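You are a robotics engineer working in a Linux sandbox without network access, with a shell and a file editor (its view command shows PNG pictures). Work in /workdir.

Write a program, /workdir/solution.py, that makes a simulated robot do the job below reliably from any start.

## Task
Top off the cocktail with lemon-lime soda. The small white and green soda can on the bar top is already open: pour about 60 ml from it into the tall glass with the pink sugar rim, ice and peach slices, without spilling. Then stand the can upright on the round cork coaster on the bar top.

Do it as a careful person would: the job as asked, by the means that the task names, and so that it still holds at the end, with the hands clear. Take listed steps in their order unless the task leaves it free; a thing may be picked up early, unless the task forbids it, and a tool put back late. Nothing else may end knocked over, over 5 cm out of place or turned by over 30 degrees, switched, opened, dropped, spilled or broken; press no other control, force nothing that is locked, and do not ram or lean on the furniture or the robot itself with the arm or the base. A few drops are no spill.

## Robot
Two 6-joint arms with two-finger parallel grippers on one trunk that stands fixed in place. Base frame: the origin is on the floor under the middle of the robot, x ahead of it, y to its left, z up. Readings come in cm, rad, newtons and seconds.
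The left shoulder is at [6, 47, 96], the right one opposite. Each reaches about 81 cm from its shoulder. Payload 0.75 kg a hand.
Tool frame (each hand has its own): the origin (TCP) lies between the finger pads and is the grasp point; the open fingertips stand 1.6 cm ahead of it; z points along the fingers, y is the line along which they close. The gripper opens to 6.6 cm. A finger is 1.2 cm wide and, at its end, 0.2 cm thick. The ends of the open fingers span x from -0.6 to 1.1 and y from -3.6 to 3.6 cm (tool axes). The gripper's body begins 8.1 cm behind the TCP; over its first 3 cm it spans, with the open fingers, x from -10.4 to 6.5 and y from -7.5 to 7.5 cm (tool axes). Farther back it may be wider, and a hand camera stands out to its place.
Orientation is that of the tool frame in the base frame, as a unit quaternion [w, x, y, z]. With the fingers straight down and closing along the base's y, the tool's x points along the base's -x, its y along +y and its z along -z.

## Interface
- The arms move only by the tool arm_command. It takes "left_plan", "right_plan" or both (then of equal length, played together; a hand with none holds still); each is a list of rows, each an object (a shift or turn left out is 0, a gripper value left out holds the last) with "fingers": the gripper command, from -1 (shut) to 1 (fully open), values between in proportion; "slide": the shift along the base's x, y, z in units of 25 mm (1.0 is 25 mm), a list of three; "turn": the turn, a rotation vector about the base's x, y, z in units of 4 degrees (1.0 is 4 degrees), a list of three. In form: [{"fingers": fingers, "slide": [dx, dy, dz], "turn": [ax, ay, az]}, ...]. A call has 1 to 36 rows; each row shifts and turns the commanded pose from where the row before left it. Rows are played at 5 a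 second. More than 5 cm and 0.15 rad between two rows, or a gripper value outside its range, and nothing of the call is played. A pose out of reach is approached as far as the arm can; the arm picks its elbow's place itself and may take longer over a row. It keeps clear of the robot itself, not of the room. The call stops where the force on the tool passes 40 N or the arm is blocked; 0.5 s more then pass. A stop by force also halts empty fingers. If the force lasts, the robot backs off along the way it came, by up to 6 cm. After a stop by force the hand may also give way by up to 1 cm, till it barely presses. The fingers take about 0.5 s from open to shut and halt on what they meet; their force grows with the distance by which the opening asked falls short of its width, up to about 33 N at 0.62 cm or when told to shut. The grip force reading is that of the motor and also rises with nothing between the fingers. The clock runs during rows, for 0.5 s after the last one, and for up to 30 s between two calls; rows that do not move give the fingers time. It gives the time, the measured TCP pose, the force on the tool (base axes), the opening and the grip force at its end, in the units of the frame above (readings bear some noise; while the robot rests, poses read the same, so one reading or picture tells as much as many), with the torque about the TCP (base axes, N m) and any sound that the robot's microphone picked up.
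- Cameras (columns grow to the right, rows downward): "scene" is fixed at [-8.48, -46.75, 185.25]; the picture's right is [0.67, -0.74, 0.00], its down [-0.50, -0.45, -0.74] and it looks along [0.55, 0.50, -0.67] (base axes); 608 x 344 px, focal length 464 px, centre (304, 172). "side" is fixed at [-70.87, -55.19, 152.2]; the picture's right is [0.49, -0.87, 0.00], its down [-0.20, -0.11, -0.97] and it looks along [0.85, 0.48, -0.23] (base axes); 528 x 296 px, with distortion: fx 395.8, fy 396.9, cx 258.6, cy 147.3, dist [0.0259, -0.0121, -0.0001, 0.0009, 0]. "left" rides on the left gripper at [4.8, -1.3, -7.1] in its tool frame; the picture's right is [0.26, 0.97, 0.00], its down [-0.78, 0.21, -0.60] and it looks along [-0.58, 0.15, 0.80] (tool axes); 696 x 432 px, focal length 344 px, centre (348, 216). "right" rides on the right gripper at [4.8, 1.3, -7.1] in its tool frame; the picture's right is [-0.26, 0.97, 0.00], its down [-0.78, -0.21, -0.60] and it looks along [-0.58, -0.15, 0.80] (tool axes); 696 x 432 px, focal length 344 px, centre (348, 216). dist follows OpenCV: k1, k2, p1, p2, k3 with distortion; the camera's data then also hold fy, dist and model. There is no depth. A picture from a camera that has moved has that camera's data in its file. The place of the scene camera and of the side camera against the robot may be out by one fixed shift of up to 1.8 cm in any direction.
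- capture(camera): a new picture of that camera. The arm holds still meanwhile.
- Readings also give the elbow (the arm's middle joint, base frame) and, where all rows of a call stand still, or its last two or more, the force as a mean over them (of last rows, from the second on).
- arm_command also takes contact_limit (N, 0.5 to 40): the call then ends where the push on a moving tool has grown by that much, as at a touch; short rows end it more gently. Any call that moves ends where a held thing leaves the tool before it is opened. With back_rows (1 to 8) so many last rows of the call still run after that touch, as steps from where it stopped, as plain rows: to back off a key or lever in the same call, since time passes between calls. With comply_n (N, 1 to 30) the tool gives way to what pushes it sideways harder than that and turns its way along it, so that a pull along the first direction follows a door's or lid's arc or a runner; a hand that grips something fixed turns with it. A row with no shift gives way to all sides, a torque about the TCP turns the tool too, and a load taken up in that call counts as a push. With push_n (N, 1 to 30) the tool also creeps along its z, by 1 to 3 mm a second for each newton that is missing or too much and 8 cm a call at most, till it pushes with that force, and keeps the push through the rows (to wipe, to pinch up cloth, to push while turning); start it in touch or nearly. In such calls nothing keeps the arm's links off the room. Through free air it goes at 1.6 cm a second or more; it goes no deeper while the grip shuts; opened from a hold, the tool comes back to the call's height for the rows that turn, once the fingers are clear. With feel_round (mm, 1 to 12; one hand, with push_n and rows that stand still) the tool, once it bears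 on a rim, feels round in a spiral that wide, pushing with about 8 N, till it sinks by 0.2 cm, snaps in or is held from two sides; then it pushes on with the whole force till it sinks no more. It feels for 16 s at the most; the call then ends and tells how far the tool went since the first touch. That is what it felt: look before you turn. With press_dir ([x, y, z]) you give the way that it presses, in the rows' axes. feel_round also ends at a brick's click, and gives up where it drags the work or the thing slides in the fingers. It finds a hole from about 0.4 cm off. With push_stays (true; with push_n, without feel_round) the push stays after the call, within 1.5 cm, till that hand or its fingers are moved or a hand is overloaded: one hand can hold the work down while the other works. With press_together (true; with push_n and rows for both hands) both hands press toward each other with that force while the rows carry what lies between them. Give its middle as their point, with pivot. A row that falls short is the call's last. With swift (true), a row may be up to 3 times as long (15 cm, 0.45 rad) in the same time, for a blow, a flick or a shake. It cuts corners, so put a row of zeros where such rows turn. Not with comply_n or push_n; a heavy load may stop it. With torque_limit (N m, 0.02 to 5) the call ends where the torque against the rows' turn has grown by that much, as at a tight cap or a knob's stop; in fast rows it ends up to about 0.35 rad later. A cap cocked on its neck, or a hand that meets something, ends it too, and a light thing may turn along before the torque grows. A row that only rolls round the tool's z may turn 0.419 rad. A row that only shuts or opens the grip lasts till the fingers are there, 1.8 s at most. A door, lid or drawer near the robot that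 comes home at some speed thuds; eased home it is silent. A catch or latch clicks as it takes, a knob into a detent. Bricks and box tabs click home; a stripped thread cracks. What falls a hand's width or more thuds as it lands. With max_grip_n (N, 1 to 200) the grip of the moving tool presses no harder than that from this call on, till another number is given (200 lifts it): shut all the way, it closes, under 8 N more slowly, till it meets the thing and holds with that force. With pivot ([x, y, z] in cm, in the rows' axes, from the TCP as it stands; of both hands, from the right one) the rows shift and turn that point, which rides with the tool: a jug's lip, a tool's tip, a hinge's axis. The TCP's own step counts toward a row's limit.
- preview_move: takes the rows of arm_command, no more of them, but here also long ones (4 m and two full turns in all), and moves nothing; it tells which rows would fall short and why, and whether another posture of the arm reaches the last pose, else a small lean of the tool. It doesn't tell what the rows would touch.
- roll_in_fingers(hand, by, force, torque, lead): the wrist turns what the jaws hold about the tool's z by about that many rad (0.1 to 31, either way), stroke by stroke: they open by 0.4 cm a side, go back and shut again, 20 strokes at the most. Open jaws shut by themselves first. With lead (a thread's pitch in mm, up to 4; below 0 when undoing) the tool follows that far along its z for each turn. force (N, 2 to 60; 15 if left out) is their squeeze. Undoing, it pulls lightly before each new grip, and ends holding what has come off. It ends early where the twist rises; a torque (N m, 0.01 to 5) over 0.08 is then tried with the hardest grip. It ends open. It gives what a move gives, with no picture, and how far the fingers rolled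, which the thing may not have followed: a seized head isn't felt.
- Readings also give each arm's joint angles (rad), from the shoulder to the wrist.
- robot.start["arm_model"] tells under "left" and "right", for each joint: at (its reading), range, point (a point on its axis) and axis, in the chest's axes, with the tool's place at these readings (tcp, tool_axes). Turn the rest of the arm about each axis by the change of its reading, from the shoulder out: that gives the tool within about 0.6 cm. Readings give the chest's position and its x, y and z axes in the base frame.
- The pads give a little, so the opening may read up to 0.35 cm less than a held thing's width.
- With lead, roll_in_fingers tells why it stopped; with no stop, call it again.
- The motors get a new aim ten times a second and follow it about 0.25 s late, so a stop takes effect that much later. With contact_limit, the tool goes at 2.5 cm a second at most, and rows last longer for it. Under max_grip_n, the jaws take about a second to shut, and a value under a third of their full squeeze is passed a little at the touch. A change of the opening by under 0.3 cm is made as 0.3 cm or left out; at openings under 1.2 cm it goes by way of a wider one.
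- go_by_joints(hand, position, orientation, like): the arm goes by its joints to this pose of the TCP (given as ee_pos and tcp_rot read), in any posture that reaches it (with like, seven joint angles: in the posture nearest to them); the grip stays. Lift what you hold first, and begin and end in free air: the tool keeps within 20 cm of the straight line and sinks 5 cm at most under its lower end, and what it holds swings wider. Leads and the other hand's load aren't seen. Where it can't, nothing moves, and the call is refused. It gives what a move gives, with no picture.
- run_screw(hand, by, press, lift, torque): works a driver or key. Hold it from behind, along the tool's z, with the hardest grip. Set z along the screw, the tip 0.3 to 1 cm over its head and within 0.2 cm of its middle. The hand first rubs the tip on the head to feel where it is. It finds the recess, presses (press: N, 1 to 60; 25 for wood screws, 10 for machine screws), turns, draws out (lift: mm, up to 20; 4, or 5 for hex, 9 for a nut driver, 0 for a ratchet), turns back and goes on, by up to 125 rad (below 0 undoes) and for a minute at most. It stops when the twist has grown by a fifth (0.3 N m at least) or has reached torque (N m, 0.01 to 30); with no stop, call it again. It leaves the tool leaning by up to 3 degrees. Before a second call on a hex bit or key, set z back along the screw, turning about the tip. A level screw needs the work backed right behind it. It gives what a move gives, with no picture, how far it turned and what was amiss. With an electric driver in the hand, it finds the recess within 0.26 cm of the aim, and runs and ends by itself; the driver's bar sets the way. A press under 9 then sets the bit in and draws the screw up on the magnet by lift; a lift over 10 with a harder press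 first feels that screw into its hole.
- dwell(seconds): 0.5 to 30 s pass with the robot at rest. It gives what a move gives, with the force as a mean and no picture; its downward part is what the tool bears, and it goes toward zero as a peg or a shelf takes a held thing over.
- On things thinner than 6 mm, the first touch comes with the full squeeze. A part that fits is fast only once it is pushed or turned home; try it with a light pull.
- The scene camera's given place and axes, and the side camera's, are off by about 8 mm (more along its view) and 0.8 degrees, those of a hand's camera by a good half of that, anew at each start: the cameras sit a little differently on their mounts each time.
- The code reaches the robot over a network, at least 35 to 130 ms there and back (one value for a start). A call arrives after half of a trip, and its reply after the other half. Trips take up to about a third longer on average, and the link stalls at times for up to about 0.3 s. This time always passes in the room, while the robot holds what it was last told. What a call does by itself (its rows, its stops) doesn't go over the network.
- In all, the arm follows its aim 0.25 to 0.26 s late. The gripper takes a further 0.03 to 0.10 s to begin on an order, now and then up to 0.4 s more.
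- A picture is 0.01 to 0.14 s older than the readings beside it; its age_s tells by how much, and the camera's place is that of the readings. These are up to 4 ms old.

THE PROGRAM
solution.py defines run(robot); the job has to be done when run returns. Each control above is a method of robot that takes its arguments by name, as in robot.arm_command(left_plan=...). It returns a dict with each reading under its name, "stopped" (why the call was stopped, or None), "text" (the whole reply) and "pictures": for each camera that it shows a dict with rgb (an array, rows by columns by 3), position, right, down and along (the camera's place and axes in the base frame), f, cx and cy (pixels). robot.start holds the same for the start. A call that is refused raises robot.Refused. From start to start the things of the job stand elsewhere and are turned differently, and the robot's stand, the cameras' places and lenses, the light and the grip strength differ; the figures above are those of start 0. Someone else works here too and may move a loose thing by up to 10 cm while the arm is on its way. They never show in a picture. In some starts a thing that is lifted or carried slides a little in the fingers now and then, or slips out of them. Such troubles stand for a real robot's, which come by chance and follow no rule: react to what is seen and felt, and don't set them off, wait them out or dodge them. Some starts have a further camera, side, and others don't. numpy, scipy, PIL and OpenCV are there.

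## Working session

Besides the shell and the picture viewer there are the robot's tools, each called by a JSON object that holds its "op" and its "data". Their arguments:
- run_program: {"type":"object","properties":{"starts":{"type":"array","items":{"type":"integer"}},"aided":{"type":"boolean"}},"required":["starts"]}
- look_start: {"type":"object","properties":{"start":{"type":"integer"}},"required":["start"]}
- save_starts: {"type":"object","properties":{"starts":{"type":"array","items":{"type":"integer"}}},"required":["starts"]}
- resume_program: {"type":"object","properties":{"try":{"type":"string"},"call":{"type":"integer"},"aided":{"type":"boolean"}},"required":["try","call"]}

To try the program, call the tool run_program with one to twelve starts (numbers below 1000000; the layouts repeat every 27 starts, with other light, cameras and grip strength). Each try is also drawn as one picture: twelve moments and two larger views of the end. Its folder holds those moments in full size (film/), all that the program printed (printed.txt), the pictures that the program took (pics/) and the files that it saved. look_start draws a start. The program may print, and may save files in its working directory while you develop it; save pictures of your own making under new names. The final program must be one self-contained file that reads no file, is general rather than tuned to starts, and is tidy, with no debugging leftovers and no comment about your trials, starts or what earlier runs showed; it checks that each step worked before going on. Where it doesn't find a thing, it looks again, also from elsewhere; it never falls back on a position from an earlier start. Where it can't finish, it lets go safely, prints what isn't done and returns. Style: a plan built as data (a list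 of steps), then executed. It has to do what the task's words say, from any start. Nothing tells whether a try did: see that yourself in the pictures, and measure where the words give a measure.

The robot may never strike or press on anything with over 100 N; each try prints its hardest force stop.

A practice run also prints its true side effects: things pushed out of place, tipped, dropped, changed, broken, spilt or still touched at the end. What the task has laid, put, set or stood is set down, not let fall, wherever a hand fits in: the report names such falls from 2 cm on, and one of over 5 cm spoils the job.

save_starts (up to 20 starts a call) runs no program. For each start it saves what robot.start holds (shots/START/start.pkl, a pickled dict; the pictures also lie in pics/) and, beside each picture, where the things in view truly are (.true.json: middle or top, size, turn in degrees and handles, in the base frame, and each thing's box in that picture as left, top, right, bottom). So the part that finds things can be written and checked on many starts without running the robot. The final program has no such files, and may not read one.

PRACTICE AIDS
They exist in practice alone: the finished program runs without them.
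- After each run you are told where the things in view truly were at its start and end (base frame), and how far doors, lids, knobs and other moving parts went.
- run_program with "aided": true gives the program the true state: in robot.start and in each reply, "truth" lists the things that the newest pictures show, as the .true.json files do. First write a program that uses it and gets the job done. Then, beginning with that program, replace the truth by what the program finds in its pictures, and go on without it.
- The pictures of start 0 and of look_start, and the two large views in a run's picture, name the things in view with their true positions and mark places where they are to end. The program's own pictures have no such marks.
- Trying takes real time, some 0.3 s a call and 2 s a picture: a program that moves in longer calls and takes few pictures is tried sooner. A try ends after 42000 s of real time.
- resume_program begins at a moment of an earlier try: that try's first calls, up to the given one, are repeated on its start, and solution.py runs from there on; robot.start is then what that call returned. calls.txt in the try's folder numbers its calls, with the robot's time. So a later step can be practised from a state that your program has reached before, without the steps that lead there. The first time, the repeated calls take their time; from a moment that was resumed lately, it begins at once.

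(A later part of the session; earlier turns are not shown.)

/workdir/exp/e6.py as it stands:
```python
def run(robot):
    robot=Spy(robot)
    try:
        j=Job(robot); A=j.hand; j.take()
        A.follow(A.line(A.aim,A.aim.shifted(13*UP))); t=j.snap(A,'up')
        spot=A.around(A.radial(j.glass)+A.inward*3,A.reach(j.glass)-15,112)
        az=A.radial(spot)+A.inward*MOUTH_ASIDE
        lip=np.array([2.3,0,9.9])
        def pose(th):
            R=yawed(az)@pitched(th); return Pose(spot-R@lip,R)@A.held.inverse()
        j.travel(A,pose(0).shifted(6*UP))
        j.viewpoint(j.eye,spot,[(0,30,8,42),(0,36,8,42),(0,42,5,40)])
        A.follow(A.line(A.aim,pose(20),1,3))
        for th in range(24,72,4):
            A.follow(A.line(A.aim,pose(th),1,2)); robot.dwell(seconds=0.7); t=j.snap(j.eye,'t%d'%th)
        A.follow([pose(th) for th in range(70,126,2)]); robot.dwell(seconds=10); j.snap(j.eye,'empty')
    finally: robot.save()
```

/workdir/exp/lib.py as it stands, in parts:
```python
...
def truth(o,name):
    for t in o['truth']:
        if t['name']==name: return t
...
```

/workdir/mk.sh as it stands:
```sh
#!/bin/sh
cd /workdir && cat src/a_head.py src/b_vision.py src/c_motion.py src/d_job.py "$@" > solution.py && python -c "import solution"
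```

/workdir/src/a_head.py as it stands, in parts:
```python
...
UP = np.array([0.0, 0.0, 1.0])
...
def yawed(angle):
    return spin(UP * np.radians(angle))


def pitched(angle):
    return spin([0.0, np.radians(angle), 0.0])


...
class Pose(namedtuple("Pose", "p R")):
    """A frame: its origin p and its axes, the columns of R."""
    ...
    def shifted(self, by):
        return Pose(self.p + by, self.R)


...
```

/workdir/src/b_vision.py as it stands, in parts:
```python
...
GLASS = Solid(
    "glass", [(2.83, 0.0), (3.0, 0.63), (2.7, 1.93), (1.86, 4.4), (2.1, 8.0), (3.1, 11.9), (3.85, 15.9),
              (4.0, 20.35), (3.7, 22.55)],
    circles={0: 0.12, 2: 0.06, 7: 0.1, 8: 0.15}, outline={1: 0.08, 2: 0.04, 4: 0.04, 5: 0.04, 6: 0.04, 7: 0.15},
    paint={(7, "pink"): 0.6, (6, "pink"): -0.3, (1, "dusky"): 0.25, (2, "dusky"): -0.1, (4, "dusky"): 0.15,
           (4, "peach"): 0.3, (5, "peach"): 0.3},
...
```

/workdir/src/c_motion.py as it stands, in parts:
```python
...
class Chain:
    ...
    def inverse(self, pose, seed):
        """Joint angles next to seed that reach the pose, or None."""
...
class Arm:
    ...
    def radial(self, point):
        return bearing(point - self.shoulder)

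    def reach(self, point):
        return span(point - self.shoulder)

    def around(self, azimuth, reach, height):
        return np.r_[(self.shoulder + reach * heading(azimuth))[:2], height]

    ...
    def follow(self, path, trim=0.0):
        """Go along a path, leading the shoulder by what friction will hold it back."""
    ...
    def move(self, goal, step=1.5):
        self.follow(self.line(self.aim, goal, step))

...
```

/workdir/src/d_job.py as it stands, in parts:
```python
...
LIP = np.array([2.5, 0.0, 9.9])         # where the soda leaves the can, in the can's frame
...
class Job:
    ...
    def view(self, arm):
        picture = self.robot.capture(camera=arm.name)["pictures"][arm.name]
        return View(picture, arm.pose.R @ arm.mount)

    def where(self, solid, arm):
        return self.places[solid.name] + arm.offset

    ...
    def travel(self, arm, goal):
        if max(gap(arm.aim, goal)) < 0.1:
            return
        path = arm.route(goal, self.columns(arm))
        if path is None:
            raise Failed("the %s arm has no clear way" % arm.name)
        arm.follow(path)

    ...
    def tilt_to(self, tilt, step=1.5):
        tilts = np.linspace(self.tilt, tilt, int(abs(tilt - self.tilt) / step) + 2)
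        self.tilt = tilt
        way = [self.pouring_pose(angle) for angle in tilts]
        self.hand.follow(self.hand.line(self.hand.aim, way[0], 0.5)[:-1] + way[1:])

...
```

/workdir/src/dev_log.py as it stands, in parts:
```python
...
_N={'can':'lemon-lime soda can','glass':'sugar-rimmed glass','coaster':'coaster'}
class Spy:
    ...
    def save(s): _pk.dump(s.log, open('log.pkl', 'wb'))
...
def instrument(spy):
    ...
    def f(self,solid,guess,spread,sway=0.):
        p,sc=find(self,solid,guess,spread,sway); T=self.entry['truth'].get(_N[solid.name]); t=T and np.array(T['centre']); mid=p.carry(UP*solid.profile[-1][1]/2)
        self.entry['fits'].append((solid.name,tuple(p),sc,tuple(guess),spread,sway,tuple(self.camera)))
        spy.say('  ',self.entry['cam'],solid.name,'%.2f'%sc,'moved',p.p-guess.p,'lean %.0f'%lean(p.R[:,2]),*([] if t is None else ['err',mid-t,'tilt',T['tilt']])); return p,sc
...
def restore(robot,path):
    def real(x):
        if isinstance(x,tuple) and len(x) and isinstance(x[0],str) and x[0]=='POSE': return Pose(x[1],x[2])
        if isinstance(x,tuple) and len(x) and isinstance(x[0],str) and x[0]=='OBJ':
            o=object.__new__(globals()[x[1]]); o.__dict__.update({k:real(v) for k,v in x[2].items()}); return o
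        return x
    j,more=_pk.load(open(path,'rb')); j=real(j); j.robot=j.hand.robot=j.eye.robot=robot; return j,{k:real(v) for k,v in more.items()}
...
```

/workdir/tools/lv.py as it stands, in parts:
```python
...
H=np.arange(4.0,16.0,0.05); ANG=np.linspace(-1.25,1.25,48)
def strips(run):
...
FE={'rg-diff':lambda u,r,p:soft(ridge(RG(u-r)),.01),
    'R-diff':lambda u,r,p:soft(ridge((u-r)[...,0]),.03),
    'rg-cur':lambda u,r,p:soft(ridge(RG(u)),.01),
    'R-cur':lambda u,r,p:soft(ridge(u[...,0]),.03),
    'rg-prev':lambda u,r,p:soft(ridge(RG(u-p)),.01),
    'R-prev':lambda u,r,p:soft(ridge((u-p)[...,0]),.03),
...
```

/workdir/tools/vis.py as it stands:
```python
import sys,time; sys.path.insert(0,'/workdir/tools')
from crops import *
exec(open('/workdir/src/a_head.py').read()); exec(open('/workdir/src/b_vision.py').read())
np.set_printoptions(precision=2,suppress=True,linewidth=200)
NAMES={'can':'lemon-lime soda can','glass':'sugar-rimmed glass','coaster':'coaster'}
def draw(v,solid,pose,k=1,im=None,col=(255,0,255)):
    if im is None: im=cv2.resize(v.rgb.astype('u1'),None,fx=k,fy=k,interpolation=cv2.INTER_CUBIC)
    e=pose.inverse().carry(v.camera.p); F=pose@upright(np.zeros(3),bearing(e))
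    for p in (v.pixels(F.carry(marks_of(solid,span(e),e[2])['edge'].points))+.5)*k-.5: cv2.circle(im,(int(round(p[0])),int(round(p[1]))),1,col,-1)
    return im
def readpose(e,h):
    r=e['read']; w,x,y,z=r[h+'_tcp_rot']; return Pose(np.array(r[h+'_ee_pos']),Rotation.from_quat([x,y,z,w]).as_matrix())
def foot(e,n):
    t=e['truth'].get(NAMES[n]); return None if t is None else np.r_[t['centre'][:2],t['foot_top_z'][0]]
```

View /workdir/view/a.png

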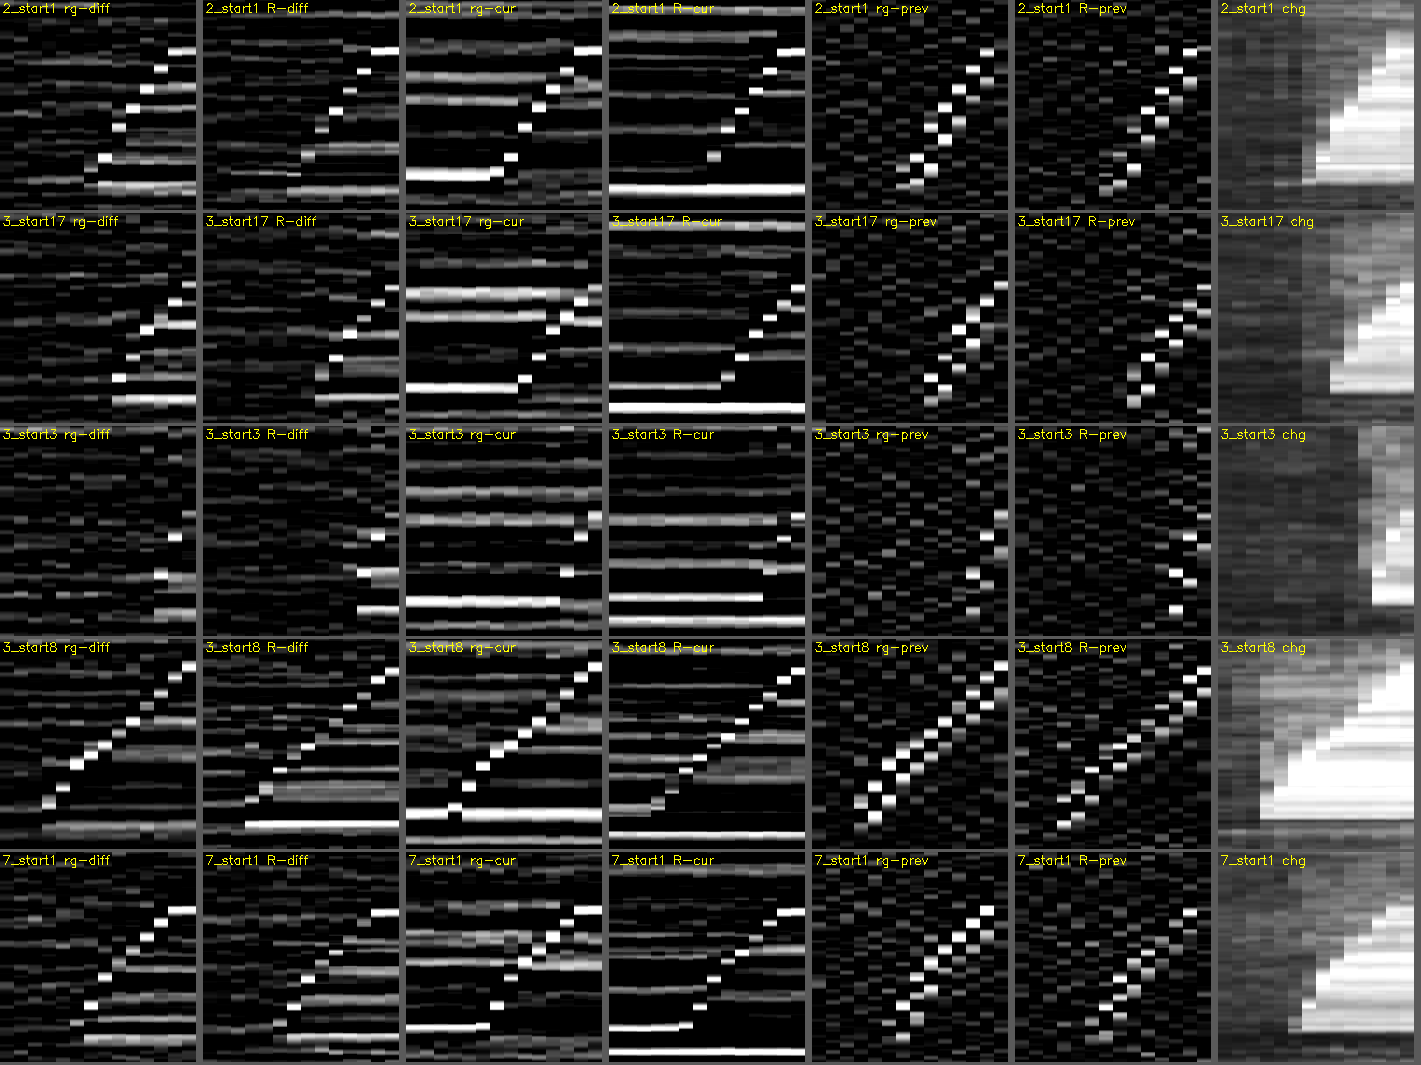

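```bash
cd /workdir/tools; cat > lv2.py <<'E'
from lv import *
for run in sys.argv[1:]:
    S=strips(run); r=S[0][2]; row=[]
    e0=FE['rg-cur'](r,r,r); m=(H>5)&(H<6.8); row.append('L0 %.2f(%.2f)'%(H[m][e0[m].argmax()],e0[m].max()))
    for k in range(1,len(S)):
        u=S[k][2]; E=np.mean([FE[n](u,r,r) for n in ('rg-diff','R-diff','rg-cur','R-cur')],0); E[H<5.5]=-1
        i=E.argmax(); row.append('%s/%s %.2f(%.2f %.2f)'%(S[k][0][1:],S[k][1],H[i],E[i],E[np.abs(H-H[i])>.45].max()))
    print(run,' '.join(row[:1]+row[1:][-11:]))
E
python lv2.py 012_start1 012_start17 013_start17 014_start17 013_start3 013_start8 017_start1
```

```text
012_start1 L0 5.70(0.84) 45/42 5.85(0.24 0.19) 48/45 5.85(0.32 0.18) 51/48 5.85(0.28 0.20) 54/51 5.85(0.29 0.23) 57/53 6.70(0.73 0.18) 60/57 8.00(0.69 0.18) 63/60 8.95(0.91 0.25) 66/63 9.95(0.85 0.22) 69/66 10.95(0.80 0.25) 72/69 11.85(0.86 0.27) ack/4 11.90(0.84 0.29)
012_start17 L0 5.70(0.82) 45/42 5.90(0.26 0.24) 48/45 6.00(0.28 0.23) 51/48 5.95(0.25 0.24) 54/51 6.15(0.40 0.25) 57/54 7.15(0.86 0.22) 60/57 8.35(0.74 0.23) 63/60 9.10(0.88 0.21) 66/63 10.00(0.77 0.30) 69/66 11.10(0.87 0.30) 72/69 11.80(0.85 0.34) ack/5 11.80(0.90 0.33)
013_start17 L0 5.70(0.85) 42/39 5.80(0.35 0.15) 45/42 5.80(0.41 0.20) 48/45 5.80(0.38 0.21) 51/48 5.80(0.25 0.18) 54/51 5.75(0.30 0.25) 57/54 6.25(0.73 0.30) 60/57 7.25(0.84 0.25) 63/60 8.50(0.91 0.28) 66/63 9.25(0.71 0.22) 69/66 9.95(0.78 0.24) ack/4 10.80(0.64 0.23)
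014_start17 L0 5.70(0.85) 48/45 5.80(0.30 0.20) 51/48 5.75(0.30 0.22) 54/51 5.75(0.31 0.26) 57/54 6.05(0.50 0.25) 60/57 6.70(0.89 0.23) 63/60 7.90(0.73 0.25) 66/63 9.15(0.77 0.22) 69/66 10.05(0.78 0.25) ack/4 10.75(0.57 0.28)
013_start3 L0 5.70(0.81) 42/42 5.80(0.27 0.26) 45/45 5.90(0.41 0.29) 48/48 9.70(0.36 0.35) 51/51 5.95(0.36 0.29) 54/54 14.35(0.34 0.29) 57/57 5.85(0.35 0.32) 60/60 5.85(0.33 0.30) 63/63 5.85(0.45 0.31) 66/66 7.10(0.77 0.44) 69/69 8.85(0.80 0.37) ack/2 10.05(0.58 0.32)
013_start8 L0 5.70(0.85) 42/41 6.05(0.46 0.22) 45/44 6.95(0.62 0.15) 48/47 8.00(0.73 0.17) 51/50 8.60(0.74 0.17) 54/53 9.15(0.79 0.19) 57/55 9.65(0.63 0.20) 60/59 10.40(0.75 0.24) 63/62 11.10(0.60 0.27) 66/64 11.70(0.65 0.33) 69/68 12.50(0.82 0.26) ack/2 12.95(0.85 0.31)
017_start1 L0 5.70(0.84) 48/45 5.70(0.52 0.21) 51/48 5.70(0.53 0.22) 54/51 5.85(0.62 0.20) 57/54 6.70(0.89 0.26) 60/57 8.15(0.87 0.20) 63/60 9.00(0.66 0.31) 65/62 9.50(0.76 0.33) 67/64 10.20(0.65 0.34) 69/66 10.95(0.71 0.41) 71/68 11.50(0.90 0.37) ack/4 11.50(0.87 0.38)
```

```bash
cd /workdir; grep -n -i -B3 -A12 "dump\|124" exp/e6.py | cut -c1-220 | head -50
```

```text
(no output)
```

```bash
cd /workdir; tail -22 exp/e6.py | cut -c1-240
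```

```text
def run(robot):
    robot=Spy(robot)
    try:
        j=Job(robot); A=j.hand; j.take()
        A.follow(A.line(A.aim,A.aim.shifted(13*UP))); t=j.snap(A,'up')
        spot=A.around(A.radial(j.glass)+A.inward*3,A.reach(j.glass)-15,112)
        az=A.radial(spot)+A.inward*MOUTH_ASIDE
        lip=np.array([2.3,0,9.9])
        def pose(th):
            R=yawed(az)@pitched(th); return Pose(spot-R@lip,R)@A.held.inverse()
        j.travel(A,pose(0).shifted(6*UP))
        j.viewpoint(j.eye,spot,[(0,30,8,42),(0,36,8,42),(0,42,5,40)])
        A.follow(A.line(A.aim,pose(20),1,3))
        for th in range(24,72,4):
            A.follow(A.line(A.aim,pose(th),1,2)); robot.dwell(seconds=0.7); t=j.snap(j.eye,'t%d'%th)
        A.follow([pose(th) for th in range(70,126,2)]); robot.dwell(seconds=10); j.snap(j.eye,'empty')
    finally: robot.save()
```

```bash
cd /workdir; cat > exp/dump.py <<'E'
def dump(j):
    A=j.hand; g=j.where(GLASS,A); spot=A.around(A.radial(g),A.reach(g)-16,116)
    az=A.radial(spot)+A.inward*60
    def pose(th):
        R=yawed(az)@pitched(th); return Pose(spot-R@LIP,R)@A.held.inverse()
    j.travel(A,pose(0).shifted(4*UP)); A.move(pose(20))
    A.follow([pose(th) for th in range(22,126,2)]); j.robot.dwell(seconds=10); j.robot.capture(camera='scene'); print('dump tilt',j.robot.truth[_N['can']]['tilt'])
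E
cat > exp/e11.py <<'E'
def run(robot):
    robot=Spy(robot); instrument(robot)
    try:
        j,m=restore(robot,CK); G=m['G']; A=j.hand
        if not hasattr(j,'tilt'): j.tilt=30
        A.offset=A.offset+SHIFT
        for tilt in TILTS:
            robot.tag='p%d'%tilt; j.tilt_to(tilt); robot.dwell(seconds=1.0); j.view(j.eye)
        if TILTS: robot.tag='back'; j.tilt_to(0,2.5); j.view(j.eye)
        robot.tag='dump'; dump(j)
    except Exception: _tb.print_exc()
    finally: robot.save()
E
cat > exp/p.py <<'E'
CK='/workdir/runs/017_start1/poured.ck'; SHIFT=0; TILTS=[]
E
./mk.sh src/dev_log.py exp/p.py exp/dump.py exp/e11.py
```

```text
(no output)
```

{"op": "resume_program", "data": {"try": "017_start1", "call": 113, "aided": true}}

```text
start 1: the program ran to its end; ended at 192 s after 6 calls; force stops 0; side effects: soda tipped; spilled 116 ml or g; soda is still touched; something was spilt; picture: runs/018_start1/film.png
truly, at the start (base frame, cm): lemon-lime soda can middle [35.7, -16.2, 99.4], turned 162.0 degrees; sugar-rimmed glass middle [54.4, -16.2, 105.8], turned 90.0 degrees; coaster middle [45.5, 4.7, 94.8], turned -95.0 degrees; pour spout middle [56.0, -51.8, 124.6], turned 114.0 degrees; peach vodka bottle middle [56.0, -51.8, 108.8], turned 114.0 degrees; paper straw middle [57.0, 46.3, 105.3], turned 166.0 degrees; paper straw middle [57.2, 44.9, 105.3], turned -165.0 degrees; paper straw middle [57.3, 47.1, 105.3], turned 154.0 degrees; paper straw middle [57.8, 47.9, 105.3], turned 143.0 degrees; paper straw middle [57.8, 43.8, 105.3], turned -132.0 degrees; paper straw middle [58.5, 48.5, 105.3], turned 130.0 degrees; paper straw middle [59.8, 48.9, 105.3], turned 96.0 degrees; pint glass middle [60.1, 45.9,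 102.0], turned 90.0 degrees; paper straw middle [61.8, 43.4, 105.3], turned -46.0 degrees; paper straw middle [62.5, 44.0, 105.3], turned -35.0 degrees; pour spout middle [61.0, -62.0, 125.2], turned 114.0 degrees
truly, at the end (base frame, cm): lemon-lime soda can middle [42.1, -29.8, 120.7], turned -87.0 degrees; sugar-rimmed glass middle [54.4, -16.2, 105.8], turned 90.0 degrees; coaster middle [45.5, 4.7, 94.8], turned -95.0 degrees; ice cube middle [53.7, -14.9, 116.6], turned 97.0 degrees; pour spout middle [56.0, -51.8, 124.6], turned 114.0 degrees; ice cube middle [58.5, 21.6, 100.1], turned 48.0 degrees; ice cube middle [61.1, 20.3, 99.2], turned 108.0 degrees; peach vodka bottle middle [56.0, -51.8, 108.8], turned 114.0 degrees; ice cube middle [63.5, 21.0, 101.2], turned 84.0 degrees; ice cube middle [61.4, 23.7, 99.3], turned 106.0 degrees; ice cube middle [60.4, 26.7, 99.4], turned -135.0 degrees; ice cube middle [67.2, 20.6, 101.5], turned 123.0 degrees; ice bucket middle [63.5, 26.0, 100.5], turned 90.0 degrees; plain tall glass middle [73.0, 8.5, 105.8], turned 90.0 degrees; ice cube middle [64.0, 27.4, 100.6], turned 156.0 degrees; twist-off cap middle [71.5, -50.5, 117.1], turned 120.0 degrees
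dump tilt 121
```

```bash
cd /workdir; cat > exp/p.py <<'E'
CK='/workdir/runs/017_start1/staged.ck'; SHIFT=np.array([-1.4,2.2,0]); TILTS=[30,45,54,58,62]
E
./mk.sh src/dev_log.py exp/p.py exp/dump.py exp/e11.py
```

```text
(no output)
```

{"op": "resume_program", "data": {"try": "017_start1", "call": 63, "aided": true}}

```text
start 1: the program ran to its end; ended at 162 s after 23 calls; force stops 0; side effects: soda tipped; spilled 151 ml or g; soda is still touched; something was spilt; picture: runs/019_start1/film.png
truly, at the start (base frame, cm): lemon-lime soda can middle [35.7, -16.2, 99.4], turned 162.0 degrees; sugar-rimmed glass middle [54.4, -16.2, 105.8], turned 90.0 degrees; coaster middle [45.5, 4.7, 94.8], turned -95.0 degrees; pour spout middle [56.0, -51.8, 124.6], turned 114.0 degrees; peach vodka bottle middle [56.0, -51.8, 108.8], turned 114.0 degrees; paper straw middle [57.0, 46.3, 105.3], turned 166.0 degrees; paper straw middle [57.2, 44.9, 105.3], turned -165.0 degrees; paper straw middle [57.3, 47.1, 105.3], turned 154.0 degrees; paper straw middle [57.8, 47.9, 105.3], turned 143.0 degrees; paper straw middle [57.8, 43.8, 105.3], turned -132.0 degrees; paper straw middle [58.5, 48.5, 105.3], turned 130.0 degrees; paper straw middle [59.8, 48.9, 105.3], turned 96.0 degrees; pint glass middle [60.1, 45.9, 102.0], turned 90.0 degrees; paper straw middle [61.8, 43.4, 105.3], turned -46.0 degrees; paper straw middle [62.5, 44.0, 105.3], turned -35.0 degrees; pour spout middle [61.0, -62.0, 125.2], turned 114.0 degrees
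truly, at the end (base frame, cm): lemon-lime soda can middle [41.1, -27.9, 120.7], turned -85.0 degrees; sugar-rimmed glass middle [54.4, -16.2, 105.8], turned 90.0 degrees; coaster middle [45.5, 4.7, 94.8], turned -95.0 degrees; ice cube middle [53.7, -14.9, 116.6], turned 97.0 degrees; ice cube middle [58.5, 21.6, 100.1], turned 48.0 degrees; pour spout middle [56.0, -51.8, 124.6], turned 114.0 degrees; ice cube middle [61.1, 20.3, 99.2], turned 108.0 degrees; ice cube middle [63.5, 21.0, 101.2], turned 84.0 degrees; ice cube middle [61.4, 23.7, 99.3], turned 106.0 degrees; peach vodka bottle middle [56.0, -51.8, 108.8], turned 114.0 degrees; ice cube middle [60.4, 26.7, 99.4], turned -135.0 degrees; ice cube middle [67.2, 20.6, 101.5], turned 123.0 degrees; ice bucket middle [63.5, 26.0, 100.5], turned 90.0 degrees; plain tall glass middle [73.0, 8.5, 105.8], turned 90.0 degrees; ice cube middle [64.0, 27.4, 100.6], turned 156.0 degrees; ice cube middle [62.5, 29.6, 98.9], turned 149.0 degrees
truly, parts that move: ring pull turns from 0 (shut) to 85 (open) degrees: -0 at the start, -0 to -0 on the way, -0 at the end
dump tilt 121
```

```bash
cd /workdir; cat > exp/p.py <<'E'
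CK='/workdir/runs/013_start17/staged.ck'; SHIFT=0; TILTS=[32,45,54,58,62,65,67]
E
./mk.sh src/dev_log.py exp/p.py exp/dump.py exp/e11.py
```

```text
(no output)
```

{"op": "resume_program", "data": {"try": "013_start17", "call": 42, "aided": true}}

```text
start 17: the program ran to its end; ended at 110 s after 29 calls; force stops 0; side effects: soda tipped; spilled 134 ml or g; soda is still touched; something was spilt; picture: runs/020_start17/film.png
truly, at the start (base frame, cm): lemon-lime soda can middle [45.6, -27.8, 99.4], turned 129.0 degrees; sugar-rimmed glass middle [54.4, -11.2, 105.8], turned 90.0 degrees; coaster middle [31.0, 10.7, 94.8], turned -164.0 degrees; ring pull middle [46.1, -28.5, 104.2], turned to -0.0 degrees (shut 0.0, open 85.0); pour spout middle [56.0, -46.8, 124.6], turned 114.0 degrees; peach vodka bottle middle [56.0, -46.8, 108.8], turned 114.0 degrees; paper straw middle [57.2, 49.9, 105.3], turned -165.0 degrees; paper straw middle [57.3, 52.1, 105.3], turned 154.0 degrees; paper straw middle [57.8, 48.8, 105.3], turned -132.0 degrees; paper straw middle [57.8, 52.9, 105.3], turned 143.0 degrees; paper straw middle [58.5, 53.5, 105.3], turned 130.0 degrees; paper straw middle [59.8, 53.9, 105.3], turned 96.0 degrees; paper straw middle [61.8, 48.4, 105.3], turned -46.0 degrees; pint glass middle [60.1, 50.9, 102.0], turned 90.0 degrees; pour spout middle [61.0, -57.0, 125.2], turned 114.0 degrees; paper straw middle [62.5, 49.0, 105.3], turned -35.0 degrees
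truly, at the end (base frame, cm): lemon-lime soda can middle [42.3, -24.7, 119.7], turned -104.0 degrees; sugar-rimmed glass middle [54.4, -11.2, 105.8], turned 90.0 degrees; coaster middle [31.0, 10.7, 94.8], turned -164.0 degrees; ice cube middle [52.4, -10.7, 113.9], turned 84.0 degrees; ice cube middle [55.1, -12.6, 113.8], turned 88.0 degrees; ice cube middle [53.7, -9.9, 116.6], turned 97.0 degrees; ice cube middle [55.4, -9.7, 113.8], turned 85.0 degrees; pour spout middle [56.0, -46.8, 124.6], turned 114.0 degrees; peach vodka bottle middle [56.0, -46.8, 108.8], turned 114.0 degrees; ice cube middle [61.4, 28.7, 99.3], turned 106.0 degrees; ice cube middle [60.4, 31.7, 99.4], turned -135.0 degrees; plain tall glass middle [73.0, 13.5, 105.8], turned 90.0 degrees; twist-off cap middle [71.5, -45.5, 117.1], turned 120.0 degrees; ice bucket middle [63.5, 31.0, 100.5], turned 90.0 degrees; ice cube middle [59.1, 35.1, 99.3], turned 103.0 degrees; ice cube middle [64.0, 32.4, 100.6], turned 156.0 degrees
truly, parts that move: ring pull turns from 0 (shut) to 85 (open) degrees: -0 at the start, -0 to -0 on the way, -0 at the end
dump tilt 122
```

```bash
cd /workdir/tools; python lv2.py 019_start1 020_start17
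```

```text
019_start1 L0 5.70(0.86) 45/42 5.65(0.34 0.23) 54/51 5.85(0.64 0.21) 58/55 7.15(0.75 0.17) 62/59 8.70(0.89 0.26) ack/4 8.70(0.87 0.33)
020_start17 L0 5.75(0.81) 45/42 5.75(0.39 0.23) 54/51 5.90(0.44 0.24) 58/55 7.00(0.85 0.19) 62/59 8.65(0.90 0.26) 65/62 9.50(0.63 0.30) 67/64 10.15(0.69 0.23) ack/4 10.20(0.68 0.23)
```

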